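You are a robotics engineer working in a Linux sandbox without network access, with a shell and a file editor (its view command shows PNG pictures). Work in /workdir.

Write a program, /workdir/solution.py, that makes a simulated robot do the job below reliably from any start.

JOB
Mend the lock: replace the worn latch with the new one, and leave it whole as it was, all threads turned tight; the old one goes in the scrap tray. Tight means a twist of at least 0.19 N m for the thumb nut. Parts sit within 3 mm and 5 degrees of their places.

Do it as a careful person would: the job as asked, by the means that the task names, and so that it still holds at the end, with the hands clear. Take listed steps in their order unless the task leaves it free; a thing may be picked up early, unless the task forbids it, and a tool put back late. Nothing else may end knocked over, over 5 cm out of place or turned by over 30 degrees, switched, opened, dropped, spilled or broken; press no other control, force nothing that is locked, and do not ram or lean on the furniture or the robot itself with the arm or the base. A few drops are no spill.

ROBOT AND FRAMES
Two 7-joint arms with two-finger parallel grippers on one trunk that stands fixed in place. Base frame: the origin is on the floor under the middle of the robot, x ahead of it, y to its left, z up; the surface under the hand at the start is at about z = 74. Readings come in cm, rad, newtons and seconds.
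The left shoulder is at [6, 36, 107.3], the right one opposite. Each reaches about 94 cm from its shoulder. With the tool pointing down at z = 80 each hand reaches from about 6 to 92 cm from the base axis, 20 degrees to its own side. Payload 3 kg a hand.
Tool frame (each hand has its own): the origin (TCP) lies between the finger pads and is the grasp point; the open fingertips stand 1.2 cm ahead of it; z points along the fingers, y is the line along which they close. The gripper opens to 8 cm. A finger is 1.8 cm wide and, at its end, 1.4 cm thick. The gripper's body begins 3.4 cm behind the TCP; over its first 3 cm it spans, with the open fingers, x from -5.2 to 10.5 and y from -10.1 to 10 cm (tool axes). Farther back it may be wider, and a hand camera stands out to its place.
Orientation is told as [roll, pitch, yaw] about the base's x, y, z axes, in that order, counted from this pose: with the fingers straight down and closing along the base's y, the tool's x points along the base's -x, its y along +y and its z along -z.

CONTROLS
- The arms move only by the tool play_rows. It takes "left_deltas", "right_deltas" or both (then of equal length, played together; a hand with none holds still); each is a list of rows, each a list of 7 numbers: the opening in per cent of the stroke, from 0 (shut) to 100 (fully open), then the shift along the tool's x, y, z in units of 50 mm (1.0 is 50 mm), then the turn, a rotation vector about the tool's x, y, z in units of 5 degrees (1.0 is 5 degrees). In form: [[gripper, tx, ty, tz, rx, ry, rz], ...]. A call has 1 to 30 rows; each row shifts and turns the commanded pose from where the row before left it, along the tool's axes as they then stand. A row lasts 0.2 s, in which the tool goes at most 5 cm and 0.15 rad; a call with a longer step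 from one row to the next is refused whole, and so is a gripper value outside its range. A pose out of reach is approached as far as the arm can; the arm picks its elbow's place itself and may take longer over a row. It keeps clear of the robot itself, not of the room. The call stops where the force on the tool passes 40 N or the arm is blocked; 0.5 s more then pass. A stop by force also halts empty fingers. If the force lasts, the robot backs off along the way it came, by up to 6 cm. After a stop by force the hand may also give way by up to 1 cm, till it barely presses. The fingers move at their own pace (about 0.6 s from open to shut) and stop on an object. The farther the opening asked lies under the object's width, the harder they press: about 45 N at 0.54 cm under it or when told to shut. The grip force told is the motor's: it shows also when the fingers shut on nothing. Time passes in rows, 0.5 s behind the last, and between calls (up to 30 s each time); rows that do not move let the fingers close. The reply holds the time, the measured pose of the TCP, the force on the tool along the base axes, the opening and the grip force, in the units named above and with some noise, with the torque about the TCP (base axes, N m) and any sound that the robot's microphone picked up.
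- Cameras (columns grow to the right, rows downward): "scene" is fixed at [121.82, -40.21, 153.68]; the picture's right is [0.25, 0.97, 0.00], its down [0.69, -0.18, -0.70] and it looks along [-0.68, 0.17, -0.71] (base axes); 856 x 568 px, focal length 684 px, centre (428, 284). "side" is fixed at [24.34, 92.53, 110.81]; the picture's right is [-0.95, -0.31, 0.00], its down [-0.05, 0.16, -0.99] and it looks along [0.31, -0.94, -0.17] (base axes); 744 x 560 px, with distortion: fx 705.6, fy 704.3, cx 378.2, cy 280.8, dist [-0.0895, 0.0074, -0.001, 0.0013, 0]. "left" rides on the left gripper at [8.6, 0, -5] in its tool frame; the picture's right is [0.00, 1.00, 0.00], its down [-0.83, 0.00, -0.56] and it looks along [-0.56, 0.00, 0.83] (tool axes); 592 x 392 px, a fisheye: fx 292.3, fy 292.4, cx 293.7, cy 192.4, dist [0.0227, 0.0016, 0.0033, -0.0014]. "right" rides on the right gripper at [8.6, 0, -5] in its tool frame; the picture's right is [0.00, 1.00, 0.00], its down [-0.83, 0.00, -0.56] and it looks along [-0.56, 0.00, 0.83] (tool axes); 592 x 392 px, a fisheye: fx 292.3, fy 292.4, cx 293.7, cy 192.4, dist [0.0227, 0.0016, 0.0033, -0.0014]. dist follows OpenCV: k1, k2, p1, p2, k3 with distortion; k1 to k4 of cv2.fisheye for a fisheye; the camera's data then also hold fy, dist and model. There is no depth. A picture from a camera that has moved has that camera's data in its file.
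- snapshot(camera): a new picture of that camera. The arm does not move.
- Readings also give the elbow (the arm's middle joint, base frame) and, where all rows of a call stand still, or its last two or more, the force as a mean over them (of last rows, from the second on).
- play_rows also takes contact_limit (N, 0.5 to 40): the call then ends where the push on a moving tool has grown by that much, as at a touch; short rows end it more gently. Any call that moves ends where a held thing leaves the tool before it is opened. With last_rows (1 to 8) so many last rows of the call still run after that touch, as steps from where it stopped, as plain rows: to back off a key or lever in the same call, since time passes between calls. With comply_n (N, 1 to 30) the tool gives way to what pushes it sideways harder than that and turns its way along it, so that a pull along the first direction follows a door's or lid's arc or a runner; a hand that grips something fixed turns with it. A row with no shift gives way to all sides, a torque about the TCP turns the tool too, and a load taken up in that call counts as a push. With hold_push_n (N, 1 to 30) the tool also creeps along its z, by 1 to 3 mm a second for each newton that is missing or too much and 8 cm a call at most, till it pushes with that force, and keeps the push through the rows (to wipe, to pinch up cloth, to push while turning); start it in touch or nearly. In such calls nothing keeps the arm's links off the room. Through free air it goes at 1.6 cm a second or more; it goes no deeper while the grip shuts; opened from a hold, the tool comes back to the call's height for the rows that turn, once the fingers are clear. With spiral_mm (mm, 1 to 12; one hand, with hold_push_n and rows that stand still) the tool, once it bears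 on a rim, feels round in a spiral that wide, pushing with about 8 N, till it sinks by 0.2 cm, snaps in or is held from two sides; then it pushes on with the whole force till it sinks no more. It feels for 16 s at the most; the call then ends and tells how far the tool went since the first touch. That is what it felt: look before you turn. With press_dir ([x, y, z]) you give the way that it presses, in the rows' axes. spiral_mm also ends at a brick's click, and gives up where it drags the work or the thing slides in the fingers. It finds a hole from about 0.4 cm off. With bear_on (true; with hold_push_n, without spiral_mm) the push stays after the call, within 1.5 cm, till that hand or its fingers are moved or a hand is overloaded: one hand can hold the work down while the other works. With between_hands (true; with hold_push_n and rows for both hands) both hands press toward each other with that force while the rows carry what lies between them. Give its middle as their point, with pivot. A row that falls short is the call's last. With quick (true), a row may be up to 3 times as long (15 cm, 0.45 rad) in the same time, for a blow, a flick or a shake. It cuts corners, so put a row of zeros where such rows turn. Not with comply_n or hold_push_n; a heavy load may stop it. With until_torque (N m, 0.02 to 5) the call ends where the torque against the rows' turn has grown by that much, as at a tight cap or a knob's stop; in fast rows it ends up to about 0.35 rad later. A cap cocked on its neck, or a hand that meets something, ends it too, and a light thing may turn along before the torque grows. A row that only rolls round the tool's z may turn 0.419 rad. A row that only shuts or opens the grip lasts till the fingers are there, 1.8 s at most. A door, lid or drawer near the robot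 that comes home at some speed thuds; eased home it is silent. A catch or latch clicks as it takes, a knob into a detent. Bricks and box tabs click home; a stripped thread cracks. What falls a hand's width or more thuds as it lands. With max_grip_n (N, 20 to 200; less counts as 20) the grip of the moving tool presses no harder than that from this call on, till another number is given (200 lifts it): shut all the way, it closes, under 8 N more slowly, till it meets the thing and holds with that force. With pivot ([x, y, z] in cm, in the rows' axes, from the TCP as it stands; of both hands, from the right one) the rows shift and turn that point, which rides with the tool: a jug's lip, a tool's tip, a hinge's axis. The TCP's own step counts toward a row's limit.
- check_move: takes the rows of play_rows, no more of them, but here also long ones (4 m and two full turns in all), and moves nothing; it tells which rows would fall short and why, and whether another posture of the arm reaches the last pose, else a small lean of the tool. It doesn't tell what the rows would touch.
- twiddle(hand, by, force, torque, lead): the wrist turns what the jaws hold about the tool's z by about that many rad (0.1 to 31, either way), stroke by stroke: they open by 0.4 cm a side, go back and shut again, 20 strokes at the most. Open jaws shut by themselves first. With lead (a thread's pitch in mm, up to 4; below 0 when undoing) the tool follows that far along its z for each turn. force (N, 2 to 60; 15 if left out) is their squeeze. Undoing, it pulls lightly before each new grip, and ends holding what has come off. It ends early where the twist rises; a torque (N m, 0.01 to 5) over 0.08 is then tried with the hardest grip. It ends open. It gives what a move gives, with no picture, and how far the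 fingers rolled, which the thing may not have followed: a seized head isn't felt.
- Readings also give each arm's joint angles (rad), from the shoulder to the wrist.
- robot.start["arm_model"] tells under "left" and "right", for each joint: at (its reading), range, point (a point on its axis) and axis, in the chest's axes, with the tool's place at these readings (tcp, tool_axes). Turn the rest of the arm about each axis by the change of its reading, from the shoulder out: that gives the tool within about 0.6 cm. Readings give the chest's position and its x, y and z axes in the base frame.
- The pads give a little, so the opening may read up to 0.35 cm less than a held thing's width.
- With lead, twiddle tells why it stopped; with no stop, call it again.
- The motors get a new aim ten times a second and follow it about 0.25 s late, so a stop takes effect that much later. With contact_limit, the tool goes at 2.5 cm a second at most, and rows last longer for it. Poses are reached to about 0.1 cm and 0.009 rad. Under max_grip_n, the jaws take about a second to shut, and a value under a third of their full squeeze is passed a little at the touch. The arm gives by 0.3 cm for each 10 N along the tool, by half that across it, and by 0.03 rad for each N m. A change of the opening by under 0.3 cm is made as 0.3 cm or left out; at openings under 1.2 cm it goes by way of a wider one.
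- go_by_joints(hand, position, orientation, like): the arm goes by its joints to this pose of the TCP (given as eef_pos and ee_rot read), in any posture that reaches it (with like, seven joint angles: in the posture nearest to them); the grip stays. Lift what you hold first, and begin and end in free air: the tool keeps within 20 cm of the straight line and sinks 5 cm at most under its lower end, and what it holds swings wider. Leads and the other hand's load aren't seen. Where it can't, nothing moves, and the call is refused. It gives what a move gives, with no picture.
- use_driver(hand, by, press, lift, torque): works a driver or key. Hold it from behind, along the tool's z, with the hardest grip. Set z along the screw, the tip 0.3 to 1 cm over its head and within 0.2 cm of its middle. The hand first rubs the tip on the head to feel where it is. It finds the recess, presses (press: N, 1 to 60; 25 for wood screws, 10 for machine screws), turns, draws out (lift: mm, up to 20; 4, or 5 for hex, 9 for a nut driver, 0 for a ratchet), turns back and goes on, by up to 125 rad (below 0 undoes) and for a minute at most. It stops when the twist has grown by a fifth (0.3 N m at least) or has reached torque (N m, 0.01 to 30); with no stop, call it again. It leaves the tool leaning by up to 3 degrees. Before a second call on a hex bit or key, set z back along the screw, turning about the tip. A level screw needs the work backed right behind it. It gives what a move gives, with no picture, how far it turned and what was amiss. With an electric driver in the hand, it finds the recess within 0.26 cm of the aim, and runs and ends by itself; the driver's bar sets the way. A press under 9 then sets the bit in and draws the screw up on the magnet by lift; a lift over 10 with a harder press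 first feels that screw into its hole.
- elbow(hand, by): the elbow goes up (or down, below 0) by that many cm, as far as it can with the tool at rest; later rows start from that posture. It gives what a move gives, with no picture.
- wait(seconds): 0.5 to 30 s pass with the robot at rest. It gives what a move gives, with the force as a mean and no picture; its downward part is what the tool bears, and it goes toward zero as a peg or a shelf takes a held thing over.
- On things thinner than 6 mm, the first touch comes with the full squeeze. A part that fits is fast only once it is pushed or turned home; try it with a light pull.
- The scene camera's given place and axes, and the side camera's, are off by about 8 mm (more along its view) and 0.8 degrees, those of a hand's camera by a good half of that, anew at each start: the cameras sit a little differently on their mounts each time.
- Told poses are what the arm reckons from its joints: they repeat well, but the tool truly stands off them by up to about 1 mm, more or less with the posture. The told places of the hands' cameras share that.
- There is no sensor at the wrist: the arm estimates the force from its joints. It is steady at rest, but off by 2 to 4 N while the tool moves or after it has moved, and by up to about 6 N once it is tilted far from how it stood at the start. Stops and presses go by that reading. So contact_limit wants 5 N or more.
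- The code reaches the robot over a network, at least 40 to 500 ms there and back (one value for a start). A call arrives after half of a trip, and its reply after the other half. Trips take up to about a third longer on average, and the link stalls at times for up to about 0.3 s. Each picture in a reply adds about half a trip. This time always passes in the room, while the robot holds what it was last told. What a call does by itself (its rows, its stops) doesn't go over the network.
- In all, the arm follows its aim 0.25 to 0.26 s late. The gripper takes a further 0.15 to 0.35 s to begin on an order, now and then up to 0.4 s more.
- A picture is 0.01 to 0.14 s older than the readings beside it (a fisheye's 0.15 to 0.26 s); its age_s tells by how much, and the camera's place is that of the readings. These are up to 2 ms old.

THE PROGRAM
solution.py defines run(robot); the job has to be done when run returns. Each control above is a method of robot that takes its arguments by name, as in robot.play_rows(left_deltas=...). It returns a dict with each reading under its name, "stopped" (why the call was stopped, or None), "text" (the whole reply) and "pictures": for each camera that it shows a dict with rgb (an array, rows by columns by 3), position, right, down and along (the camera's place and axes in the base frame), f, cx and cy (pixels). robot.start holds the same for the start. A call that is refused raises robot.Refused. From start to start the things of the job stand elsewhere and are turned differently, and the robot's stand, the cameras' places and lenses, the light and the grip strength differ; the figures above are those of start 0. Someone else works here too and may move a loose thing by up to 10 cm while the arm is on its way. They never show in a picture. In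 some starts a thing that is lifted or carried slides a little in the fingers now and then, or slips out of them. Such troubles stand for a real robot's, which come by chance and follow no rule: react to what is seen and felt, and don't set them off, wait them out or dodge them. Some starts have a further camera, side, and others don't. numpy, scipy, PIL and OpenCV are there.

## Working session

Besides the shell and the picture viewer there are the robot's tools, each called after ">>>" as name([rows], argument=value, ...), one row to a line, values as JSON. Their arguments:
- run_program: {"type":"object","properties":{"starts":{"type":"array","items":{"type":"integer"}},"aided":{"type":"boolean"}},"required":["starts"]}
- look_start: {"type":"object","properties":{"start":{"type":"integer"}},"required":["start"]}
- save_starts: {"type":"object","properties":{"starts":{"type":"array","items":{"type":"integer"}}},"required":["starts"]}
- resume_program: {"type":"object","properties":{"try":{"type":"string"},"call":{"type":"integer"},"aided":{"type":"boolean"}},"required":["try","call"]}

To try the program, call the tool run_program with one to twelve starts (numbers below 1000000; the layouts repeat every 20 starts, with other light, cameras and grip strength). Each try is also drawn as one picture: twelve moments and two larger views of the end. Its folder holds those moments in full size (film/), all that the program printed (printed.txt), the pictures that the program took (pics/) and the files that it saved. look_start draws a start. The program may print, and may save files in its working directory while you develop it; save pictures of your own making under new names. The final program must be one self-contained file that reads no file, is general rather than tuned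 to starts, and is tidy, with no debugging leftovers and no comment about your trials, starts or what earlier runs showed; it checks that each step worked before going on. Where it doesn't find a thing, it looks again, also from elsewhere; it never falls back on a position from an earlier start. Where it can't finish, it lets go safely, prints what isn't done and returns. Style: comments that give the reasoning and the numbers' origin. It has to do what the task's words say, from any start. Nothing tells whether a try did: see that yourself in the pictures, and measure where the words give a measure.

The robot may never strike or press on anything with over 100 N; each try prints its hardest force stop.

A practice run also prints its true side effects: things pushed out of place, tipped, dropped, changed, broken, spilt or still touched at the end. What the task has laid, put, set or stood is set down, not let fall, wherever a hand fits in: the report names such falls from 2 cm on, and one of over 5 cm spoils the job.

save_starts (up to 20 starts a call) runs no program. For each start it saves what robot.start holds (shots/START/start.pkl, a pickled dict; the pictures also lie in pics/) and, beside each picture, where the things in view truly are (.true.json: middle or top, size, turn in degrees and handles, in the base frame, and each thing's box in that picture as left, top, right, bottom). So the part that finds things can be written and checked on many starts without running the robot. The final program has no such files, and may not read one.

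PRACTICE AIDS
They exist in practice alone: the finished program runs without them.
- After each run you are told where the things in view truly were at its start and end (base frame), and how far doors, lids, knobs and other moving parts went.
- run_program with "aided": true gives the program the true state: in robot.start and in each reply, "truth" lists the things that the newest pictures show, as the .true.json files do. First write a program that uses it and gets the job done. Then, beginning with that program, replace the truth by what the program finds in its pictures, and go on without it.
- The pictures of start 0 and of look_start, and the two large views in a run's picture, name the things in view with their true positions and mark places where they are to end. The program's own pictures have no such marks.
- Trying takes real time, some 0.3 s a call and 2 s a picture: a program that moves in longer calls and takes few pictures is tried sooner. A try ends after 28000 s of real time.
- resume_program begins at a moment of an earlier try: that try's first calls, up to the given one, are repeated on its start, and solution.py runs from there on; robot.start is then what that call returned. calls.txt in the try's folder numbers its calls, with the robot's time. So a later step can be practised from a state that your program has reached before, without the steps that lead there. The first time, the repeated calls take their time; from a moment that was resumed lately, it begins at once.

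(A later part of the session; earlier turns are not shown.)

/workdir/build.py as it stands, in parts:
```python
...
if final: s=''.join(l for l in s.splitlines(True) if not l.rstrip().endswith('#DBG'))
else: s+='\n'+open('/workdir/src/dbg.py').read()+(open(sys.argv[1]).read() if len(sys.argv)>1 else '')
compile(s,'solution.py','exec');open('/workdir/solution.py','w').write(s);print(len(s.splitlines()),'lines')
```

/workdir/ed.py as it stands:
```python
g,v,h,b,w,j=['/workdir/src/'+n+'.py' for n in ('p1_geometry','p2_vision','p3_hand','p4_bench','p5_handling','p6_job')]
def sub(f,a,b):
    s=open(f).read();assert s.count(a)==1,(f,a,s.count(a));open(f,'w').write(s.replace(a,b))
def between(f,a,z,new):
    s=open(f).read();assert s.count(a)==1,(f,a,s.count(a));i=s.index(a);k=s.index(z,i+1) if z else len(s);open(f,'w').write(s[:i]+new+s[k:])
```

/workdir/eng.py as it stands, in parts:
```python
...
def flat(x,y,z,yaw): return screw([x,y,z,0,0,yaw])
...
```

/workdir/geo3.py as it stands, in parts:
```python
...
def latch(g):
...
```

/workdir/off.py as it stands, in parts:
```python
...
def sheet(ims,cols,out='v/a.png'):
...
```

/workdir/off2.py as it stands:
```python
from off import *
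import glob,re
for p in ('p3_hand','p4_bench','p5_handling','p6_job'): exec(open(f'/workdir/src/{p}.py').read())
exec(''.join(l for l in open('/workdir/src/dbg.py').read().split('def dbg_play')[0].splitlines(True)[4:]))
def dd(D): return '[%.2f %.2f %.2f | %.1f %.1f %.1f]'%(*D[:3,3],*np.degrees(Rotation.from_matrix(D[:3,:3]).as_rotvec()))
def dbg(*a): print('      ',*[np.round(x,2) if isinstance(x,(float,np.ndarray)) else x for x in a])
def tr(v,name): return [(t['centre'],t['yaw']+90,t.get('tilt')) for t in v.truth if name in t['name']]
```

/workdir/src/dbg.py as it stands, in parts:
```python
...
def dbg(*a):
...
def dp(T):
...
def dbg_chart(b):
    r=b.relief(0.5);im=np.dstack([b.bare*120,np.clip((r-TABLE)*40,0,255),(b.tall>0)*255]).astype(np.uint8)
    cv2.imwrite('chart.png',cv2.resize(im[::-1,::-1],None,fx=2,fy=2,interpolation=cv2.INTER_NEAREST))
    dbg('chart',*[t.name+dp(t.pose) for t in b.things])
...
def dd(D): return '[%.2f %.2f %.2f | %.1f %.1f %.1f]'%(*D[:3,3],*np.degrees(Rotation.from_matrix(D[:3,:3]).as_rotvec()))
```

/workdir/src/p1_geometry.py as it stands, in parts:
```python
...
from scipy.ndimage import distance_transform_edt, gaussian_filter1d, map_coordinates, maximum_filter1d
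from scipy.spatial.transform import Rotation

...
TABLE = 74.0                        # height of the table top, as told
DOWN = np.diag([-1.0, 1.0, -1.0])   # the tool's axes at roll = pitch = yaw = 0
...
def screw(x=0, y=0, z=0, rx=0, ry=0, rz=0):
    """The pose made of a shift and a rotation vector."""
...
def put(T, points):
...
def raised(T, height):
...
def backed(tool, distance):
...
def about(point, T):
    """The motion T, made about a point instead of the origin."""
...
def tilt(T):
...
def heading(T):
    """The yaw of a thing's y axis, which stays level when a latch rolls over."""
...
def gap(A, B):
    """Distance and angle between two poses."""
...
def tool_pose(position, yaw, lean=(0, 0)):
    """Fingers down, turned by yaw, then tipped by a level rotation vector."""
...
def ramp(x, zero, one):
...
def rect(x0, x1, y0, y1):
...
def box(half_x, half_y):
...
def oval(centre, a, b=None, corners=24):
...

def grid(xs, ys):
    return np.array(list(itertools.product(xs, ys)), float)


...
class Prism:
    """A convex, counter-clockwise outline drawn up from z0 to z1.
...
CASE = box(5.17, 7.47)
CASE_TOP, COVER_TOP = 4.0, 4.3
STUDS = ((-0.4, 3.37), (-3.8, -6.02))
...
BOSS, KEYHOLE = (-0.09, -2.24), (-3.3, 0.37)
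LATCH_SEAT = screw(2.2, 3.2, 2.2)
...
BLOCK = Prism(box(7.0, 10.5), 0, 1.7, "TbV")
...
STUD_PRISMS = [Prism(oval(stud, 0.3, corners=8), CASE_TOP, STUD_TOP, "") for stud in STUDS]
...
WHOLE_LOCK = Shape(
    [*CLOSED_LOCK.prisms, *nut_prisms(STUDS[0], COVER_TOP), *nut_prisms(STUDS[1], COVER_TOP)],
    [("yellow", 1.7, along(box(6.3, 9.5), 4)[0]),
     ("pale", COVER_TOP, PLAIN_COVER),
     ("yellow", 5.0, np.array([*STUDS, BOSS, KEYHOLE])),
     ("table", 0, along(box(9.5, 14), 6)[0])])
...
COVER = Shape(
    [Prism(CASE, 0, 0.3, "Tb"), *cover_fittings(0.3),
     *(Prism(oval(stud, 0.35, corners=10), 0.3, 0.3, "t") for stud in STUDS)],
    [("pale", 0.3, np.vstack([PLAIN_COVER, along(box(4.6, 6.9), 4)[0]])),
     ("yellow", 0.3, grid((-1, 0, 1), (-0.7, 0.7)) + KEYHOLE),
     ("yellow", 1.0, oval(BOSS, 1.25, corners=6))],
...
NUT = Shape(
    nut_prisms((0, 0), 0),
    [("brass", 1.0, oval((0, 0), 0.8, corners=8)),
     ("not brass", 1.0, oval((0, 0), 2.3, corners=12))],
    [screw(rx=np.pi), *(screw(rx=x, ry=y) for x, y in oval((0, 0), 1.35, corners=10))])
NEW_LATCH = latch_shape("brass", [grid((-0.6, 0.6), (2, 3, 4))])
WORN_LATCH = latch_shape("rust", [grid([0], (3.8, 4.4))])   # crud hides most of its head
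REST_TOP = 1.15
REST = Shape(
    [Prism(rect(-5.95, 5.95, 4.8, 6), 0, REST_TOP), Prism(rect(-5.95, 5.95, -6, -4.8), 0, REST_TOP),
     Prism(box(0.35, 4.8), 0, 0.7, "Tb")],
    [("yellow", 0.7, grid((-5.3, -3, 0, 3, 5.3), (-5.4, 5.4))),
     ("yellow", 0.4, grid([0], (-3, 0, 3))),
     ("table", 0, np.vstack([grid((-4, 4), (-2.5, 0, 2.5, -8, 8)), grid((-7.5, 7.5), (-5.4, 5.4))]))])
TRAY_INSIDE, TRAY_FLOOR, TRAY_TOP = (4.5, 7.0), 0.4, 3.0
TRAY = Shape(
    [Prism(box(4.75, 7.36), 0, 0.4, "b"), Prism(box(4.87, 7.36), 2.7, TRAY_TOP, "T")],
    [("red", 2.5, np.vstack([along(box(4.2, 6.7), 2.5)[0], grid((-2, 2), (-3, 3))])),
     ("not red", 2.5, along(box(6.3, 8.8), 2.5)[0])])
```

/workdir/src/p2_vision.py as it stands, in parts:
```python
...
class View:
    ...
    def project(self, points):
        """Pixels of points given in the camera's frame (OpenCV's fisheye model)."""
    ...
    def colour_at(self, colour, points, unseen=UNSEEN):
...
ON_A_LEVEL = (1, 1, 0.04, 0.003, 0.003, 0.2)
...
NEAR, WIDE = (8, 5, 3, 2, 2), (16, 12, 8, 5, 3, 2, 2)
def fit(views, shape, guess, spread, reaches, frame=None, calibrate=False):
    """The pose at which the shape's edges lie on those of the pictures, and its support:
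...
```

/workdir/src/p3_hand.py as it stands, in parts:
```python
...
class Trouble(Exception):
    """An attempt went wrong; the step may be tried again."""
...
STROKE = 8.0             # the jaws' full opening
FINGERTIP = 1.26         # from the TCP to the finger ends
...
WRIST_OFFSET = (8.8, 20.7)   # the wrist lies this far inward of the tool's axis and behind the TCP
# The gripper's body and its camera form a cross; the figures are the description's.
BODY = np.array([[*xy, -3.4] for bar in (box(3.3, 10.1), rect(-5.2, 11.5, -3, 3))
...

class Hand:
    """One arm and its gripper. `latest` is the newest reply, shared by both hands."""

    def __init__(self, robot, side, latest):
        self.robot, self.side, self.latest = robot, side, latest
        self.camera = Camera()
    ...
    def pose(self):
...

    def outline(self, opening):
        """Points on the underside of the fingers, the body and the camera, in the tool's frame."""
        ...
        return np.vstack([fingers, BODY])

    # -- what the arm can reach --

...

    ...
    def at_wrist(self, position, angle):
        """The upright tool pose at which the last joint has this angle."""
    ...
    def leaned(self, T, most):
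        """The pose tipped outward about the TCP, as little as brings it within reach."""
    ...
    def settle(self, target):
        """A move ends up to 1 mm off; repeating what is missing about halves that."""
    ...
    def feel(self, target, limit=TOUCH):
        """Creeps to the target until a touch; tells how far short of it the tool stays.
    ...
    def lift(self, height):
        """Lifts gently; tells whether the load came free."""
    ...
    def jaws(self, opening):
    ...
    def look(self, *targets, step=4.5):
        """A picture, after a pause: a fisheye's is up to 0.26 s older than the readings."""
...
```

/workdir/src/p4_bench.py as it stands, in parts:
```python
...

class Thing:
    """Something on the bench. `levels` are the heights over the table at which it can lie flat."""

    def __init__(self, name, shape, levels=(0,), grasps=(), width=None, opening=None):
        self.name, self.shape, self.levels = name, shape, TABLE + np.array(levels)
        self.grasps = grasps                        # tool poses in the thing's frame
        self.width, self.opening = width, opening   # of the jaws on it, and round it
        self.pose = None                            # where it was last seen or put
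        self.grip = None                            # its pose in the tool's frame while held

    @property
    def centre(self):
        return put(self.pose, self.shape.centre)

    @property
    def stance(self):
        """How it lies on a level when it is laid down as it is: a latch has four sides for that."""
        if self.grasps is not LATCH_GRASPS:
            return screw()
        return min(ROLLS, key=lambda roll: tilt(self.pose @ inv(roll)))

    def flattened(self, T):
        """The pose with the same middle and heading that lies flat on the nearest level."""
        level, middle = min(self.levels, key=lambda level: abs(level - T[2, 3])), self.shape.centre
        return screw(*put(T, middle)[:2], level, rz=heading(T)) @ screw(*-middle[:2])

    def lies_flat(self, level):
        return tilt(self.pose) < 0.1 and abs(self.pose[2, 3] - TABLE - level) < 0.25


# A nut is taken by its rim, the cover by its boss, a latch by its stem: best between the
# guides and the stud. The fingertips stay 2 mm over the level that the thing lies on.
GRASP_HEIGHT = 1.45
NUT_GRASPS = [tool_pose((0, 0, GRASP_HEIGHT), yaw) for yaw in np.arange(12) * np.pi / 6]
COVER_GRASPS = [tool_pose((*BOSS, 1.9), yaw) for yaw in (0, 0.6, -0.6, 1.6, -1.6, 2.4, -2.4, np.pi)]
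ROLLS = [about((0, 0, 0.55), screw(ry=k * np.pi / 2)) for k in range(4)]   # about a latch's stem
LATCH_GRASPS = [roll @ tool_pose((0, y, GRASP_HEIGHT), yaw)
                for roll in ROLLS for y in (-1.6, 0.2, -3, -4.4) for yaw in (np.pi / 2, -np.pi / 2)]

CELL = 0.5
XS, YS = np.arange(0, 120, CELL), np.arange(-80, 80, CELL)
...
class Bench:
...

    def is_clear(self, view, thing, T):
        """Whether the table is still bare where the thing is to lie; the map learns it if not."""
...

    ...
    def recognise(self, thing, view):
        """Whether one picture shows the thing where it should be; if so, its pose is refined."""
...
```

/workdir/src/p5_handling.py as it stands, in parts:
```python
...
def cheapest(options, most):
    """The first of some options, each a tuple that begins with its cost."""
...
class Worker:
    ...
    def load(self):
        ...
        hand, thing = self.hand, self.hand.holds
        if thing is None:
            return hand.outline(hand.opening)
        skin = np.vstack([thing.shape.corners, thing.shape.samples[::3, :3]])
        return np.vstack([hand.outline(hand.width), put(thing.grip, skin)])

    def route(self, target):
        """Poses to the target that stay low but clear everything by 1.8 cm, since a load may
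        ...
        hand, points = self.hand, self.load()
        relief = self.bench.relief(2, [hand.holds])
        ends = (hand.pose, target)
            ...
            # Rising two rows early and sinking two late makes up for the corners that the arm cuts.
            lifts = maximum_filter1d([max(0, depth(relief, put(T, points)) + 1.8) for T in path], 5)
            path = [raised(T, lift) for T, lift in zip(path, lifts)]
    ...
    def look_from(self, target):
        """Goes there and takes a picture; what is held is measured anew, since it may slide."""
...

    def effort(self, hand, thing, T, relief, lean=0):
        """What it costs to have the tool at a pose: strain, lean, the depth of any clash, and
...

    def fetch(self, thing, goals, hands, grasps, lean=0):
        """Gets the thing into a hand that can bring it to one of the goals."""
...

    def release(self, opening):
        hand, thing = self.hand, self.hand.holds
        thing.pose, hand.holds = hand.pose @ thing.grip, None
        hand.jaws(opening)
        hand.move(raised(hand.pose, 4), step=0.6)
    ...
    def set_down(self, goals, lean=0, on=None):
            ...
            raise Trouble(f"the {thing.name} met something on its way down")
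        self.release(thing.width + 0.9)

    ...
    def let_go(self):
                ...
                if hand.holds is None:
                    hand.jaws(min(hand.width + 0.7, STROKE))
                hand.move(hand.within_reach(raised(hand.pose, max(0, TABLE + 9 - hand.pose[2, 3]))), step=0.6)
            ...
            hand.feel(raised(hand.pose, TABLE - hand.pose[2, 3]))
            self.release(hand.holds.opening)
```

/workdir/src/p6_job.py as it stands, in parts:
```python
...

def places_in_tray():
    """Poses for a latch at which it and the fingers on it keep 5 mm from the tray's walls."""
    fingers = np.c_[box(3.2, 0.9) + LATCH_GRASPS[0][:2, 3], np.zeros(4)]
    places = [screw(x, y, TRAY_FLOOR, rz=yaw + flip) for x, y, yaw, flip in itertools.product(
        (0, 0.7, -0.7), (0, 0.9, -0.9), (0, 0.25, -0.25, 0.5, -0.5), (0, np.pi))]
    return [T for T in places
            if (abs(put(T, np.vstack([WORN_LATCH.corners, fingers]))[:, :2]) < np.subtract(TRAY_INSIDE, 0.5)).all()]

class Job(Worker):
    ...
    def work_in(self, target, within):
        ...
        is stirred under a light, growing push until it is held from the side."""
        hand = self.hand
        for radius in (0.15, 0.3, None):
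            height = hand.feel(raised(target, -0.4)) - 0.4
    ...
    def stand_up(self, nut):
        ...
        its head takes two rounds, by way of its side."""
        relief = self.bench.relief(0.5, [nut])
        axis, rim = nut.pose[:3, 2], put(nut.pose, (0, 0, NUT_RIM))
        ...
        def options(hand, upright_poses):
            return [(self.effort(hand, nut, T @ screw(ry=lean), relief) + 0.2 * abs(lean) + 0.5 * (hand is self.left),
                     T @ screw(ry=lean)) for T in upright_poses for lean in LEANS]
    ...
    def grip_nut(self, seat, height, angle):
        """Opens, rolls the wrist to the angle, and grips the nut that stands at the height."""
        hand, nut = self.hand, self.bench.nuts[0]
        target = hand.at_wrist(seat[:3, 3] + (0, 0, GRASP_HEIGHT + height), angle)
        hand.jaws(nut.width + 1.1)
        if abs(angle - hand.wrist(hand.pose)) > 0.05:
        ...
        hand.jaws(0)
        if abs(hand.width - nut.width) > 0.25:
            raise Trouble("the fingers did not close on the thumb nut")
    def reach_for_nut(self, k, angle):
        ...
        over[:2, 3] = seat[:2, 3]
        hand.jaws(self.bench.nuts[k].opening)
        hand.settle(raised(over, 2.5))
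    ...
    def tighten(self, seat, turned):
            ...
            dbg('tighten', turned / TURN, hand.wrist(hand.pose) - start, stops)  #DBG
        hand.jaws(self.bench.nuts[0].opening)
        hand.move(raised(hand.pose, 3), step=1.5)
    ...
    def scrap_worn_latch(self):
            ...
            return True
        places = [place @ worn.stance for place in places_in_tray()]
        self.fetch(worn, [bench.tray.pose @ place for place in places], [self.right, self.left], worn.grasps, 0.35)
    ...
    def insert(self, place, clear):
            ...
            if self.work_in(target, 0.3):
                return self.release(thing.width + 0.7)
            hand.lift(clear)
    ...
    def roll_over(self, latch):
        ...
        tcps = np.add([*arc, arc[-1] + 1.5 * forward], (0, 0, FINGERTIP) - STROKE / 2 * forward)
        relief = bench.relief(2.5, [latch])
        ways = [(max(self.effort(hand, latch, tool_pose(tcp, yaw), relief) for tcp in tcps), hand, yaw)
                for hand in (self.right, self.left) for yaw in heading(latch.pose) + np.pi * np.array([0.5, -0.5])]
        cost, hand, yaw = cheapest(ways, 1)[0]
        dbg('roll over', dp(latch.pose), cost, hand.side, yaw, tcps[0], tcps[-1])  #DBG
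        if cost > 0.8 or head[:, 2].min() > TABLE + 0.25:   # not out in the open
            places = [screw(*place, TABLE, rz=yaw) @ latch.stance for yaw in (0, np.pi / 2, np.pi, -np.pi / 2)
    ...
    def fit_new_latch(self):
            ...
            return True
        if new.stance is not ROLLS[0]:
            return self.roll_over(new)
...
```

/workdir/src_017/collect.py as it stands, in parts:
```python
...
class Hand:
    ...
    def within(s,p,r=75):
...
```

```bash
cd /workdir && cp -r src src_022 && cat > /tmp/e.py <<'EOF'
from ed import *
sub(g,"from scipy.spatial.transform import Rotation","from scipy.spatial import ConvexHull\nfrom scipy.spatial.transform import Rotation")
sub(g,'''REST_TOP = 1.15
''','''REST_TOP = 1.15
''')
open(g,'a').write('''

def walls(inner, outer, top):
    (a, b), (A, B) = inner, outer
    return [Prism(rect(*sides), 0, top)
            for sides in ((-A, -a, -B, B), (a, A, -B, B), (-A, A, -B, -b), (-A, A, b, B))]


# Fingers have to reach into the tray and the lock, so these are also known from within.
TRAY_SOLIDS = [Prism(box(*TRAY_INSIDE), 0, TRAY_FLOOR), *walls(TRAY_INSIDE, (4.87, 7.36), TRAY_TOP)]
LOCK_SOLIDS = [
    BLOCK, Prism(CASE, 0, LATCH_SEAT[2, 3]), *walls((4.85, 7.1), CASE[2], CASE_TOP), *STUD_PRISMS,
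    *(Prism(oval(stud, 0.55, corners=12), 0, CASE_TOP) for stud in STUDS),   # the studs' pillars
    *(Prism(rect(x, x + 0.34, -0.15, 0.6), 0, 3.4) for x in (1.28, 2.78)),   # the latch's guides
    Prism(rect(1.7, 3.4, -2.7, -2.35), 0, 3.4),                              # its spring plate
    Prism(oval(BOSS, 1.05, corners=12), 0, 4.4),                             # the knob's follower
    Prism(rect(-3.8, -1.35, 4, 7.4), 0, 3.8),                                # the deadbolt
    Prism(rect(-4.2, -1.8, -2.3, 4), 0, 3.3)]                                # its lever
''')
between(h,"# The gripper's body and its camera form a cross","class Hand",'''ROOMY, SNUG = 1.5, 0.7   # how much wider than a thing the jaws open round it
# Points on the underside of the gripper's body and camera, which form a cross by the description.
BODY = np.vstack([grid(np.linspace(-3.3, 3.3, 4), np.linspace(-10.1, 10.1, 11), [-3.4]),
                  grid(np.linspace(-5.2, 11.5, 9), np.linspace(-3, 3, 4), [-3.4])])
# Points on a finger's end and on its thicker root, from the pad outward.
FINGER = np.vstack([grid(np.linspace(-0.9, 0.9, 7), np.linspace(0, 1.4, 5), [FINGERTIP]),
                    grid((-0.9, 0.9), [2.4], [-1.5])])


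def fingers(opening):
    finger = FINGER + (0, opening / 2, 0)
    return np.vstack([finger, finger * (1, -1, 1)])


''')
between(h,"    def outline(self, opening):","    # -- what the arm can reach --","")
sub(g,'''def grid(xs, ys):
    return np.array(list(itertools.product(xs, ys)), float)''','''def grid(*ticks):
    return np.array(list(itertools.product(*ticks)), float)''')

between(b,"class Thing:","    def is_clear(",'''class Thing:
    """Something on the bench. `levels` are the heights over the table at which it can lie flat."""

    def __init__(self, name, shape, levels=(0,), grasps=(), width=None, solids=None):
        self.name, self.shape, self.levels = name, shape, TABLE + np.array(levels)
        self.grasps, self.width = grasps, width   # tool poses in the thing's frame, the best first
        self.solids = solids or [prism for prism in shape.prisms if prism.z1 > prism.z0]
        self.pose = None                          # where it was last seen or put
        self.grip = None                          # its pose in the tool's frame while held

    @property
    def centre(self):
        return put(self.pose, self.shape.centre)

    @property
    def stance(self):
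        """Its pose on a level at the origin, when it is laid down on the side that is lowest."""
        return screw()

    @property
    def squared(self):
        """Its pose once the jaws have closed on it."""
        return self.pose

    def girth(self, grasp):
        return self.width

    def flattened(self, T):
        """The pose with the same middle and heading that lies flat on the nearest level."""
        level, middle = min(self.levels, key=lambda level: abs(level - T[2, 3])), self.shape.centre
        return screw(*put(T, middle)[:2], level, rz=heading(T)) @ screw(*-middle[:2])

    def lies_flat(self, level):
        return tilt(self.pose) < 0.1 and abs(self.pose[2, 3] - TABLE - level) < 0.25


# A nut is taken by its rim, the cover by its boss. The fingertips stay 2 mm over the level
# that a thing lies on.
GRASP_HEIGHT = 1.45
NUT_WIDTH, BOSS_WIDTH = 2.5, 2.88
NUT_GRASPS = [tool_pose((0, 0, GRASP_HEIGHT), yaw) for yaw in np.arange(12) * np.pi / 6]
COVER_GRASPS = [tool_pose((*BOSS, 1.9), yaw) for yaw in (0, 0.6, -0.6, 1.6, -1.6, 2.4, -2.4, np.pi)]


def rolled(angle, height=0.55):
    """A roll of a latch about its length, by default about the middle of its stem."""
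    return about((0, 0, height), screw(ry=angle))


class Latch(Thing):
    """A latch can lie on any of four sides. In its seat, the fingers fit only at y = -1.4,
    between the guides and a stud. One that has fallen is taken wherever there is room."""

    def __init__(self, name, shape):
        quarters, across = np.arange(4) * np.pi / 2, (np.pi / 2, -np.pi / 2)
        on_stem = sorted(np.linspace(-4.4, 0.6, 26), key=lambda y: abs(y + 1.4))
        grasps = [rolled(angle, axis) @ tool_pose((0, y, z), yaw) for angle in quarters
                  for axis, y, z in [*((0.55, y, GRASP_HEIGHT) for y in on_stem), (0.81, 2.6, 1.9)]
                  for yaw in across]
        super().__init__(name, shape, (0, TRAY_FLOOR, LATCH_SEAT[2, 3]), grasps)
        self.stances = [rolled(angle) for angle in quarters]

    @property
    def stance(self):
        return min(self.stances, key=lambda stance: tilt(self.pose @ inv(stance)))

    @property
    def squared(self):
        T = self.pose @ inv(self.stance)
        return T @ rolled(np.arctan2(T[2, 0], T[2, 2])) @ self.stance

    def girth(self, grasp):
        head, stem = self.shape.prisms
        return np.ptp((head if grasp[1, 3] > 1.5 else stem).corners @ grasp[:3, 1])


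class Relief:
    """The table and some convex bodies on it, each with the height of its highest corner."""

    def __init__(self, bodies):
        bodies = [grid((-200, 200), (-200, 200), [TABLE]), *bodies]
        sides = [ConvexHull(corners[:, :2]).equations for corners in bodies]
        self.sides, self.firsts = np.vstack(sides), np.cumsum([0, *map(len, sides[:-1])])
        self.tops = np.array([corners[:, 2].max() for corners in bodies])

    def outside(self, points):
        """How far each point lies outside the outline of each body."""
        return np.maximum.reduceat(points[:, :2] @ self.sides[:, :2].T + self.sides[:, 2], self.firsts, 1)

    def heights(self, points, margin):
        return np.where(self.outside(points) < margin, self.tops, TABLE).max(1)

    def depth(self, points, margin):
        """How far the worst of the points lies under the bodies, widened by the margin."""
        return (self.heights(points, margin) - points[:, 2]).max()

    def clearance(self, points):
        """The level distance from the points to what stands over 2 mm higher than they."""
        return np.where(self.tops > points[:, 2:] + 0.2, self.outside(points), np.inf).min()

    def vacant(self, margin):
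        """A map of where nothing lies within the margin."""
        return np.array([self.heights(grid([x], YS), margin) for x in XS]) == TABLE


CELL = 0.5
XS, YS = np.arange(0, 120, CELL), np.arange(-80, 80, CELL)   # of the maps of the bench


def cells(points):
    index = np.rint((points[:, :2] - (XS[0], YS[0])) / CELL).astype(int)
    return tuple(np.clip(index, 0, (len(XS) - 1, len(YS) - 1)).T)


def disc(radius):
    return cv2.getStructuringElement(cv2.MORPH_ELLIPSE, (2 * round(radius / CELL) + 1,) * 2)


class Bench:
    def __init__(self):
        self.lock = Thing("lock", WHOLE_LOCK, solids=LOCK_SOLIDS)
        self.rest = Thing("cover rest", REST)
        self.tray = Thing("scrap tray", TRAY, solids=TRAY_SOLIDS)
        self.cover = Thing("cover", COVER, (0, REST_TOP, CASE_TOP), COVER_GRASPS, BOSS_WIDTH)
        self.nuts = [Thing("thumb nut", NUT, (0, COVER_TOP), NUT_GRASPS, NUT_WIDTH) for _ in STUDS]
        self.worn, self.new = Latch("worn latch", WORN_LATCH), Latch("new latch", NEW_LATCH)
        self.things = [self.lock, self.rest, self.tray, self.cover, *self.nuts, self.worn, self.new]
        self.bare = np.zeros((len(XS), len(YS)), bool)
        self.tall = np.zeros(self.bare.shape)

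    def chart(self, views):
        """Maps the bare table. Whatever else is there and has no name, such as a standing
        leaflet, counts as tall and as 1.5 cm wider than it looks."""
        table = np.max([view.plan("table", XS, YS, TABLE, unseen=-1) for view in views], 0)
        self.bare = table > 0.7
        other = (table >= 0) & ~self.bare & self.relief().vacant(1.7)
        other = cv2.morphologyEx(other.astype(np.uint8), cv2.MORPH_OPEN, disc(2))   # drops shadows
        self.tall = CELL * distance_transform_edt(cv2.dilate(other, disc(1.5)))

    def intrusion(self, points):
        """How far the worst of the points reaches into something tall, of up to 28 cm."""
        return (self.tall[cells(points)] * (points[:, 2] < TABLE + 28)).max()

    def relief(self, without=None):
        return Relief(put(thing.pose, solid.corners) for thing in self.things
                      if thing.pose is not None and thing is not without for solid in thing.solids)

    def free_places(self, thing, near, most=24):
        """Points of bare table with room for the thing and the fingers, the nearest first."""
        unnamed = cv2.morphologyEx((~self.bare).astype(np.uint8), cv2.MORPH_OPEN, disc(0.5))
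        room = CELL * distance_transform_edt((unnamed == 0) & self.relief(thing).vacant(CELL / 2))
        points = grid(np.arange(38, 80, 3), np.arange(-55, 40, 3))
        room = room[cells(points)]
        points = points[room > min(norm(thing.shape.corners[:, :2], axis=1).max() + 4, room.max() - 1)]
        return points[np.argsort(norm(points - near[:2], axis=1))[:most]]

''')

between(w,"        if thing is None:\n            return hand.outline","    def route(",'''        if thing is None:
            return np.vstack([BODY, fingers(hand.opening)])
        skin = np.vstack([thing.shape.corners, thing.shape.samples[::3, :3]])
        return np.vstack([BODY, fingers(hand.width), put(thing.grip, skin)])

''')
sub(w,"relief = self.bench.relief(2, [hand.holds])","relief = self.bench.relief(hand.holds)")
sub(w,"max(0, depth(relief, put(T, points)) + 1.8)","max(0, relief.depth(put(T, points), 2.2) + 1.8)")
between(w,"    def effort(self","    def fetch(",'''    def effort(self, hand, T, width, relief, lean=0):
        """What it costs to have the jaws round some width at a pose: strain, lean, too little
        room for the fingers or the body, and having failed there before."""
        tipped = hand.leaned(T, lean)
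        strain = hand.strain(tipped)
        if np.isinf(strain):
            return strain
        room, body = relief.clearance(put(tipped, fingers(width + SNUG))), put(tipped, BODY)
        clash = (4 * ramp(room, 0.2, -0.1) + 0.5 * ramp(room, 1.5, 0.2)
                 + 2 * max(0, relief.depth(body, 1)) + 3 * self.bench.intrusion(body))
        failures = sum(norm((T - failed)[:3, 3]) < 0.45 and abs(T[:3, 1] @ failed[:3, 1]) > 0.9
                       for failed in self.failed_grasps)
        return strain + 8 * gap(T, tipped)[1] + clash + 3 * failures

    def plan(self, thing, goals, hands, grasps, lean):
        """The best hand and grasp for the way to one of the goals. Where reach, room or the
        wrist's range forbid that, also a pose on the table from which it can be done."""
        relief, start = self.bench.relief(thing), thing.squared

        def choices(hand, grasps):
            """The grasps that come from above, each priced by its rank."""
            grasps = [grasp for grasp in grasps if (start @ grasp)[2, 2] < -0.7]
            return [(0.6 * rank / len(grasps) + 0.5 * (hand is self.left), hand, grasp)
                    for rank, grasp in enumerate(grasps)]

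        def via(options, poses, most, lean=0):
            """The options that come cheapest when the thing has to be at one of the poses, too."""
            return cheapest([(cost + min(self.effort(hand, T @ grasp, thing.girth(grasp), relief, lean)
                                         for T in poses), hand, grasp) for cost, hand, grasp in options], most)

        beginnings = [option for hand in (self.right, self.left)
                      for option in via(choices(hand, thing.grasps), [start], 6)]
        endings = [option for hand in hands for option in via(choices(hand, grasps)[:12], goals, 4, lean)]
        if not endings:
            raise Trouble(f"the {thing.name} lies so that no grasp fits")
        ways = [(*option, None) for hand in hands
                for option in via(via(choices(hand, grasps), [start], 12), goals, 1, lean)]
        handling = 2.5   # the price of setting down and taking up once more
        if cheapest(ways, 1)[0][0] > handling + cheapest(beginnings, 1)[0][0] + cheapest(endings, 1)[0][0]:
            for rank, place in enumerate(self.bench.free_places(thing, (start + goals[0])[:3, 3] / 2)):
                for yaw in np.arange(8) * np.pi / 4:
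                    stop = screw(*place, TABLE, rz=yaw) @ thing.stance
                    cost, hand, grasp = via(beginnings, [stop], 1)[0]
                    ways.append((cost + handling + 0.03 * rank + via(endings, [stop], 1)[0][0], hand, grasp, stop))
        cost, hand, grasp, stop = cheapest(ways, 1)[0]
        dbg('plan', thing.name, dp(thing.pose), 'cost', cost, hand.side, dd(grasp @ pose(axes=DOWN)), 'stop', dp(stop))  #DBG
        if np.isinf(cost):
            raise Trouble(f"the {thing.name} is out of reach")
        return hand, grasp, stop

    def best_goal(self, goals, lean):
        """The goal to which the hand brings what it holds most easily."""
        hand, thing = self.hand, self.hand.holds
        relief = self.bench.relief(thing)
        return min(goals, key=lambda goal: self.effort(hand, goal @ inv(thing.grip), hand.width, relief, lean))

    # -- taking and leaving --

    def pick(self, thing, grasp):
        """Takes a thing after a last look from above the grasp, and lifts it by 3 cm."""
        hand, bench = self.hand, self.bench
        planned, girth = thing.squared @ grasp, thing.girth(grasp)

        def failure(reason):
            self.failed_grasps.append(planned)
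            return Trouble(f"the {thing.name} {reason}")

        hand.jaws(STROKE)
        if not bench.recognise(thing, self.look_from(raised(planned, 7))):
            raise failure("is no longer where it was")
        target = thing.squared @ grasp
        if bench.relief(thing).clearance(put(target, fingers(girth + ROOMY))) > 0.5:
            hand.jaws(girth + ROOMY)
        else:   # the fingers keep to the gap that the plan found for them
            target = target @ screw(x=(inv(target) @ planned)[0, 3])
            hand.jaws(girth + SNUG)
        hand.settle(backed(target, 2.5))
        short = hand.feel(target)
        if short < 0.4:   # enough of the pads is beside the thing
            hand.settle(target if short < 0.2 else backed(hand.pose, 0.1))
            hand.jaws(0)
        if short >= 0.4 or abs(hand.width - girth) > 0.3:
            raise failure("gave the fingers no hold")
        # The jaws have drawn it to their middle.
        thing.grip = inv(hand.pose) @ thing.squared
        thing.grip = screw(y=-put(thing.grip, grasp[:3, 3])[1]) @ thing.grip
        hand.holds = thing
        if not hand.lift(3):
            self.release()
            raise failure("catches on something")

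''')
sub(w,'''    def release(self, opening):
        hand, thing = self.hand, self.hand.holds
        thing.pose, hand.holds = hand.pose @ thing.grip, None
        hand.jaws(opening)''','''    def release(self):
        hand, thing = self.hand, self.hand.holds
        thing.pose, hand.holds = hand.pose @ thing.grip, None
        hand.jaws(hand.width + SNUG + 0.1)   # the pads were pressed in by 1 mm''')
sub(w,"self.release(thing.width + 0.9)","self.release()")
sub(w,"self.release(hand.holds.opening)","self.release()")
sub(w,"min(hand.width + 0.7, STROKE)","min(hand.width + SNUG, STROKE)")

sub(j,'''    fingers = np.c_[box(3.2, 0.9) + LATCH_GRASPS[0][:2, 3], np.zeros(4)]
''','''    points = np.vstack([latch.shape.corners, put(latch.grasps[0], fingers(1 + SNUG))])
''')
sub(j,"def places_in_tray():","def places_in_tray(latch):")
sub(j,'''    return [T for T in places
            if (abs(put(T, np.vstack([WORN_LATCH.corners, fingers]))[:, :2]) < np.subtract(TRAY_INSIDE, 0.5)).all()]''',
'''    return [T @ latch.stance for T in places if (abs(put(T, points)[:, :2]) + 0.5 < TRAY_INSIDE).all()]''')
sub(j,"places = [place @ worn.stance for place in places_in_tray()]","places = places_in_tray(worn)")
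sub(j,"relief = self.bench.relief(0.5, [nut])","relief = self.bench.relief(nut)")
sub(j,"self.effort(hand, nut, T @ screw(ry=lean), relief)","self.effort(hand, T @ screw(ry=lean), NUT_WIDTH, relief)")
sub(j,'''        hand, nut = self.hand, self.bench.nuts[0]
        target = hand.at_wrist(seat''','''        hand = self.hand
        target = hand.at_wrist(seat''')
sub(j,"hand.jaws(nut.width + 1.1)","hand.jaws(NUT_WIDTH + 1.1)")
sub(j,"abs(hand.width - nut.width) > 0.25","abs(hand.width - NUT_WIDTH) > 0.25")
sub(j,"hand.jaws(self.bench.nuts[k].opening)","hand.jaws(NUT_WIDTH + ROOMY)")
sub(j,"hand.jaws(self.bench.nuts[0].opening)","hand.jaws(NUT_WIDTH + ROOMY)")
sub(j,"return self.release(thing.width + 0.7)","return self.release()")
sub(j,'''        relief = bench.relief(2.5, [latch])
        ways = [(max(self.effort(hand, latch, tool_pose(tcp, yaw), relief) for tcp in tcps), hand, yaw)
''','''        relief, track = bench.relief(latch), [(*tcp[:2], TABLE + GRASP_HEIGHT) for tcp in tcps]
        ways = [(max(self.effort(hand, tool_pose(tcp, yaw), STROKE, relief) for tcp in track), hand, yaw)
''')
sub(j,"if cost > 0.8 or head[:, 2].min() > TABLE + 0.25:   # not out in the open","if cost > 0.8 or head[:, 2].min() > TABLE + 0.25 or tilt(latch.pose) < 1.3:   # not out in the open")
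sub(j,"if new.stance is not ROLLS[0]:","if tilt(new.pose) > 0.35:")
sub('/workdir/src/dbg.py',"r=b.relief(0.5);im=np.dstack([b.bare*120,np.clip((r-TABLE)*40,0,255),","r=b.relief().vacant(.5);im=np.dstack([b.bare*120,~r*160,")
EOF
PYTHONPATH=/workdir python3 /tmp/e.py && python3 build.py && grep -n "\.opening\|\.width\b" src/p5_handling.py src/p6_job.py | cut -c1-140; cat off.py; grep -h "l 1 \|r 1 " runs/019_start3[3-5]/log.txt | grep -o "w [0-9.]* [0-9.]*" | awk '$3>15{print $2}' | sort -n | uniq -c | head -40
```

```text
1688 lines
src/p5_handling.py:28:            return np.vstack([BODY, fingers(hand.opening)])
src/p5_handling.py:30:        return np.vstack([BODY, fingers(hand.width), put(thing.grip, skin)])
src/p5_handling.py:242:        return min(goals, key=lambda goal: self.effort(hand, goal @ inv(thing.grip), hand.width, relief, lean))
src/p5_handling.py:269:        if short >= 0.4 or abs(hand.width - girth) > 0.3:
src/p5_handling.py:294:        hand.jaws(hand.width + SNUG + 0.1)   # the pads were pressed in by 1 mm
src/p5_handling.py:338:                    hand.jaws(min(hand.width + SNUG, STROKE))
src/p6_job.py:123:        if abs(hand.width - NUT_WIDTH) > 0.25:
import pickle,time,sys
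exec(open('/workdir/src/p1_geometry.py').read()+open('/workdir/src/p2_vision.py').read())
np.set_printoptions(precision=3,suppress=True,linewidth=200)
def load(f,cam):
    d=pickle.load(open(f,'rb'));side=list(d['pictures'])[0];st=d['state']
    v=View(cam,d['pictures'][side],pose(st[side+'_eef_pos'],Rotation.from_euler('xyz',st[side+'_ee_rot']).as_matrix()@DOWN),st[side+'_grip_width']);v.truth=d.get('truth');return v
def xyy(T): return np.r_[T[:3,3],np.degrees(np.arctan2(T[1,0],T[0,0]))].round(2)
def drawn(sc=1.,crop=None):
    views,matches,Ts,ok,_=fit.last;k=0;out=[]
    for v,m,T in zip(views,matches,Ts):
        im=cv2.resize((np.sqrt(v.picture['rgb'][:,:,::-1]/255)*255).astype(np.uint8),None,fx=sc,fy=sc,interpolation=cv2.INTER_CUBIC)
        uv=v.project(put(T,m[0]))
        for q in uv:
            cv2.circle(im,tuple((((q+.5)*sc-.5)*16).astype(int).tolist()),14,(0,255,0) if ok[k] else (0,0,255),-1,cv2.LINE_AA,4);k+=1
        if crop:im=cv2.getRectSubPix(im,crop,tuple((uv.mean(0)*sc).tolist()))
        out.append(im)
    return out
def sheet(ims,cols,out='v/a.png'):
    ims=list(ims)
    while len(ims)%cols:ims.append(ims[0]*0)
    cv2.imwrite(out,np.vstack([np.hstack(ims[i:i+cols]) for i in range(0,len(ims),cols)]))
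def look(d,k):
    D=pickle.load(open(f'{d}/look{k:03d}.pk','rb'));cam=Camera();cam.mount=D['mount'];cam.table_colour=D['table']
    v=View(cam,{**D['pic'],'rgb':cv2.imdecode(D['pic']['rgb'],1)},D['tool'],D['width']);v.truth=D['truth'];return v
def shown(v,t=''):
    im=(np.sqrt(v.picture['rgb'][:,:,::-1]/255)*255).astype(np.uint8).copy();cv2.putText(im,str(t),(5,20),0,.6,(0,255,0),2);return im
def classes(v):
    c=v.colours;return np.uint8(np.dstack([c['table']*.4+c['pale'],c['yellow']+c['pale'],c['yellow']+c['red']+c['pale']]).clip(0,1)*255)
      6 0.94
      1 0.95
      9 0.96
      3 2.45
     18 2.47
     75 2.48
      9 2.5
      8 2.51
     76 2.52
     12 2.54
      4 2.87
     11 2.89
```

```bash
cd /workdir && python3 - <<'EOF'
from ed import *
sub(w,"hand.jaws(hand.width + SNUG + 0.1)   # the pads were pressed in by 1 mm","hand.jaws(hand.width + SNUG)")
EOF
grep -n "recognise\|LOOK 7[0-9]\|TROUBLE" runs/022_start52/log.txt | sed -n 20,48p | cut -c1-220; cat sh.py
```

```text
491: 755.5    recognise new latch (60.87 -12.64 77.00 y-4.9 t10.3) 0.361
492: 755.5 TROUBLE the new latch is no longer where it was
497: 762.3   #399 LOOK 74 new l[60.9, -12.5, 77.8] y-5.0 t10 lock [62.0, -40.6, 76.2] y0.0 t0 thumb[43.9, -13.0, 74.9] y-26.0 t0 thumb[44.0, -21.9, 74.9] y-27.0 t0 worn [74.1, 10.1, 75.1] y118.0 t176 scrap[74.2, 8.9, 75.
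499: 765.9   #401 LOOK 75 new l[60.9, -12.5, 77.8] y-5.0 t10 lock [62.0, -40.6, 76.2] y0.0 t0 thumb[43.9, -13.0, 74.9] y-26.0 t0 thumb[44.0, -21.9, 74.9] y-27.0 t0 worn [74.1, 10.1, 75.1] y118.0 t176 scrap[74.2, 8.9, 75.
505: 771.1   #404 LOOK 76 new l[60.9, -12.5, 77.8] y-5.0 t10 lock [62.0, -40.6, 76.2] y0.0 t0 thumb[43.9, -13.0, 74.9] y-26.0 t0 thumb[44.0, -21.9, 74.9] y-27.0 t0 worn [74.1, 10.1, 75.1] y118.0 t176 cover[62.0, -40.5, 7
506: 771.1    recognise new latch (60.88 -12.64 77.02 y-5.2 t10.4) 0.238
507: 771.1 TROUBLE the new latch is no longer where it was
512: 777.8   #409 LOOK 77 new l[60.9, -12.5, 77.8] y-5.0 t10 lock [62.0, -40.6, 76.2] y0.0 t0 thumb[43.9, -13.0, 74.9] y-26.0 t0 thumb[44.0, -21.9, 74.9] y-27.0 t0 worn [74.1, 10.1, 75.1] y118.0 t176 scrap[74.2, 8.9, 75.
514: 781.4   #411 LOOK 78 new l[60.9, -12.5, 77.8] y-5.0 t10 lock [62.0, -40.6, 76.2] y0.0 t0 thumb[43.9, -13.0, 74.9] y-26.0 t0 thumb[44.0, -21.9, 74.9] y-27.0 t0 worn [74.1, 10.1, 75.1] y118.0 t176 scrap[74.2, 8.9, 75.
520: 786.0   #414 LOOK 79 new l[60.9, -12.5, 77.8] y-5.0 t10 lock [62.0, -40.6, 76.2] y0.0 t0 thumb[43.9, -13.0, 74.9] y-26.0 t0 thumb[44.0, -21.9, 74.9] y-27.0 t0 worn [74.1, 10.1, 75.1] y118.0 t176 scrap[74.2, 8.9, 75.
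521: 786.0    recognise new latch (60.87 -12.63 76.97 y-5.2 t9.9) 0.354
522: 786.0 TROUBLE the new latch is no longer where it was
536: 801.7    recognise new latch None 0
537: 801.7 TROUBLE the new latch is no longer where it was
551: 817.5    recognise new latch (60.86 -12.66 77.08 y-5.0 t10.6) 0.149
552: 817.5 TROUBLE the new latch is no longer where it was
566: 833.1    recognise new latch (60.88 -12.64 77.03 y-5.0 t10.2) 0.72
572: 839.0 TROUBLE the fingers got no hold of the new latch
586: 855.3    recognise new latch (60.87 -12.66 77.02 y-5.0 t10.3) 0.373
587: 855.3 TROUBLE the new latch is no longer where it was
601: 870.8    recognise new latch None 0
602: 870.8 TROUBLE the new latch is no longer where it was
616: 886.6    recognise new latch (60.88 -12.71 77.14 y-4.9 t10.9) 0.154
617: 886.6 TROUBLE the new latch is no longer where it was
631: 902.2    recognise new latch (60.87 -12.63 77.01 y-5.0 t10.5) 0.648
636: 907.5 TROUBLE the fingers got no hold of the new latch
650: 923.7    recognise new latch (60.87 -12.66 77.01 y-5.0 t10.3) 0.362
651: 923.7 TROUBLE the new latch is no longer where it was
from off import *
import glob
ims=[]
for a in sys.argv[2:]:
    d,ks=a.split(':');d=glob.glob('runs/'+d.replace('/','*_start'))[0]
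    for k in ks.split(','): ims.append(shown(look(d,int(k)),d[5:]+' '+k))
sheet(ims,int(sys.argv[1]))
```

```bash
cd /workdir && cat > t12.py <<'EOF'
from off2 import *
ims=[]
T=screw(60.87,-12.64,77.0,rz=np.radians(-5))@screw(rx=np.radians(10))
for k in (76,79,82,85):
    v=look('runs/022_start52',k)
    best=max((fit([v],NEW_LATCH,screw(60.87,-12.64,77.0,rz=np.radians(-5))@screw(rx=np.radians(a)),ON_A_LEVEL,WIDE) for a in (10,-10)),key=lambda p:p[1]);T=best[0]
    col,z,pts=NEW_LATCH.pattern[0];P=put(T,np.c_[pts,np.full(len(pts),z)]);uv=v.project(put(inv(v.eye),P)).round().astype(int)
    print(k,best[1],np.exp(v.camera.table_colour)-6,v.colour_at('brass',P).round(1));print(v.picture['rgb'][uv[:,1],uv[:,0]][::2].tolist())
    ims+= [v.picture['rgb'][:,:,::-1]]
sheet(ims,2)
EOF
python3 t12.py
```

```text
76 0.9435483870967742 [118.563 125.561 131.514] [1.  0.3 0.1 0.1 0.1 0.  1.  0.1 0.  1.  0.1 0.1]
[[238, 219, 116], [240, 244, 179], [238, 242, 203], [51, 26, 0], [237, 241, 229], [238, 241, 215]]
79 0.9758064516129032 [118.563 125.561 131.514] [1.  1.  0.6 0.  0.  0.  1.  0.  0.  1.  0.  0. ]
[[161, 123, 42], [217, 211, 121], [218, 223, 172], [44, 23, 1], [217, 221, 210], [216, 220, 194]]
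82 0.9838709677419355 [118.563 125.561 131.514] [0. 0. 0. 0. 0. 0. 1. 0. 0. 1. 0. 0.]
[[216, 216, 149], [213, 217, 175], [215, 218, 193], [42, 19, 0], [214, 217, 200], [221, 219, 182]]
85 0.9662162162162162 [118.563 125.561 131.514] [1.  0.3 0.  0.  0.  0.  1.  0.  0.  1.  0.  0. ]
[[237, 212, 108], [236, 240, 169], [234, 238, 197], [45, 23, 0], [234, 239, 226], [236, 239, 210]]
```

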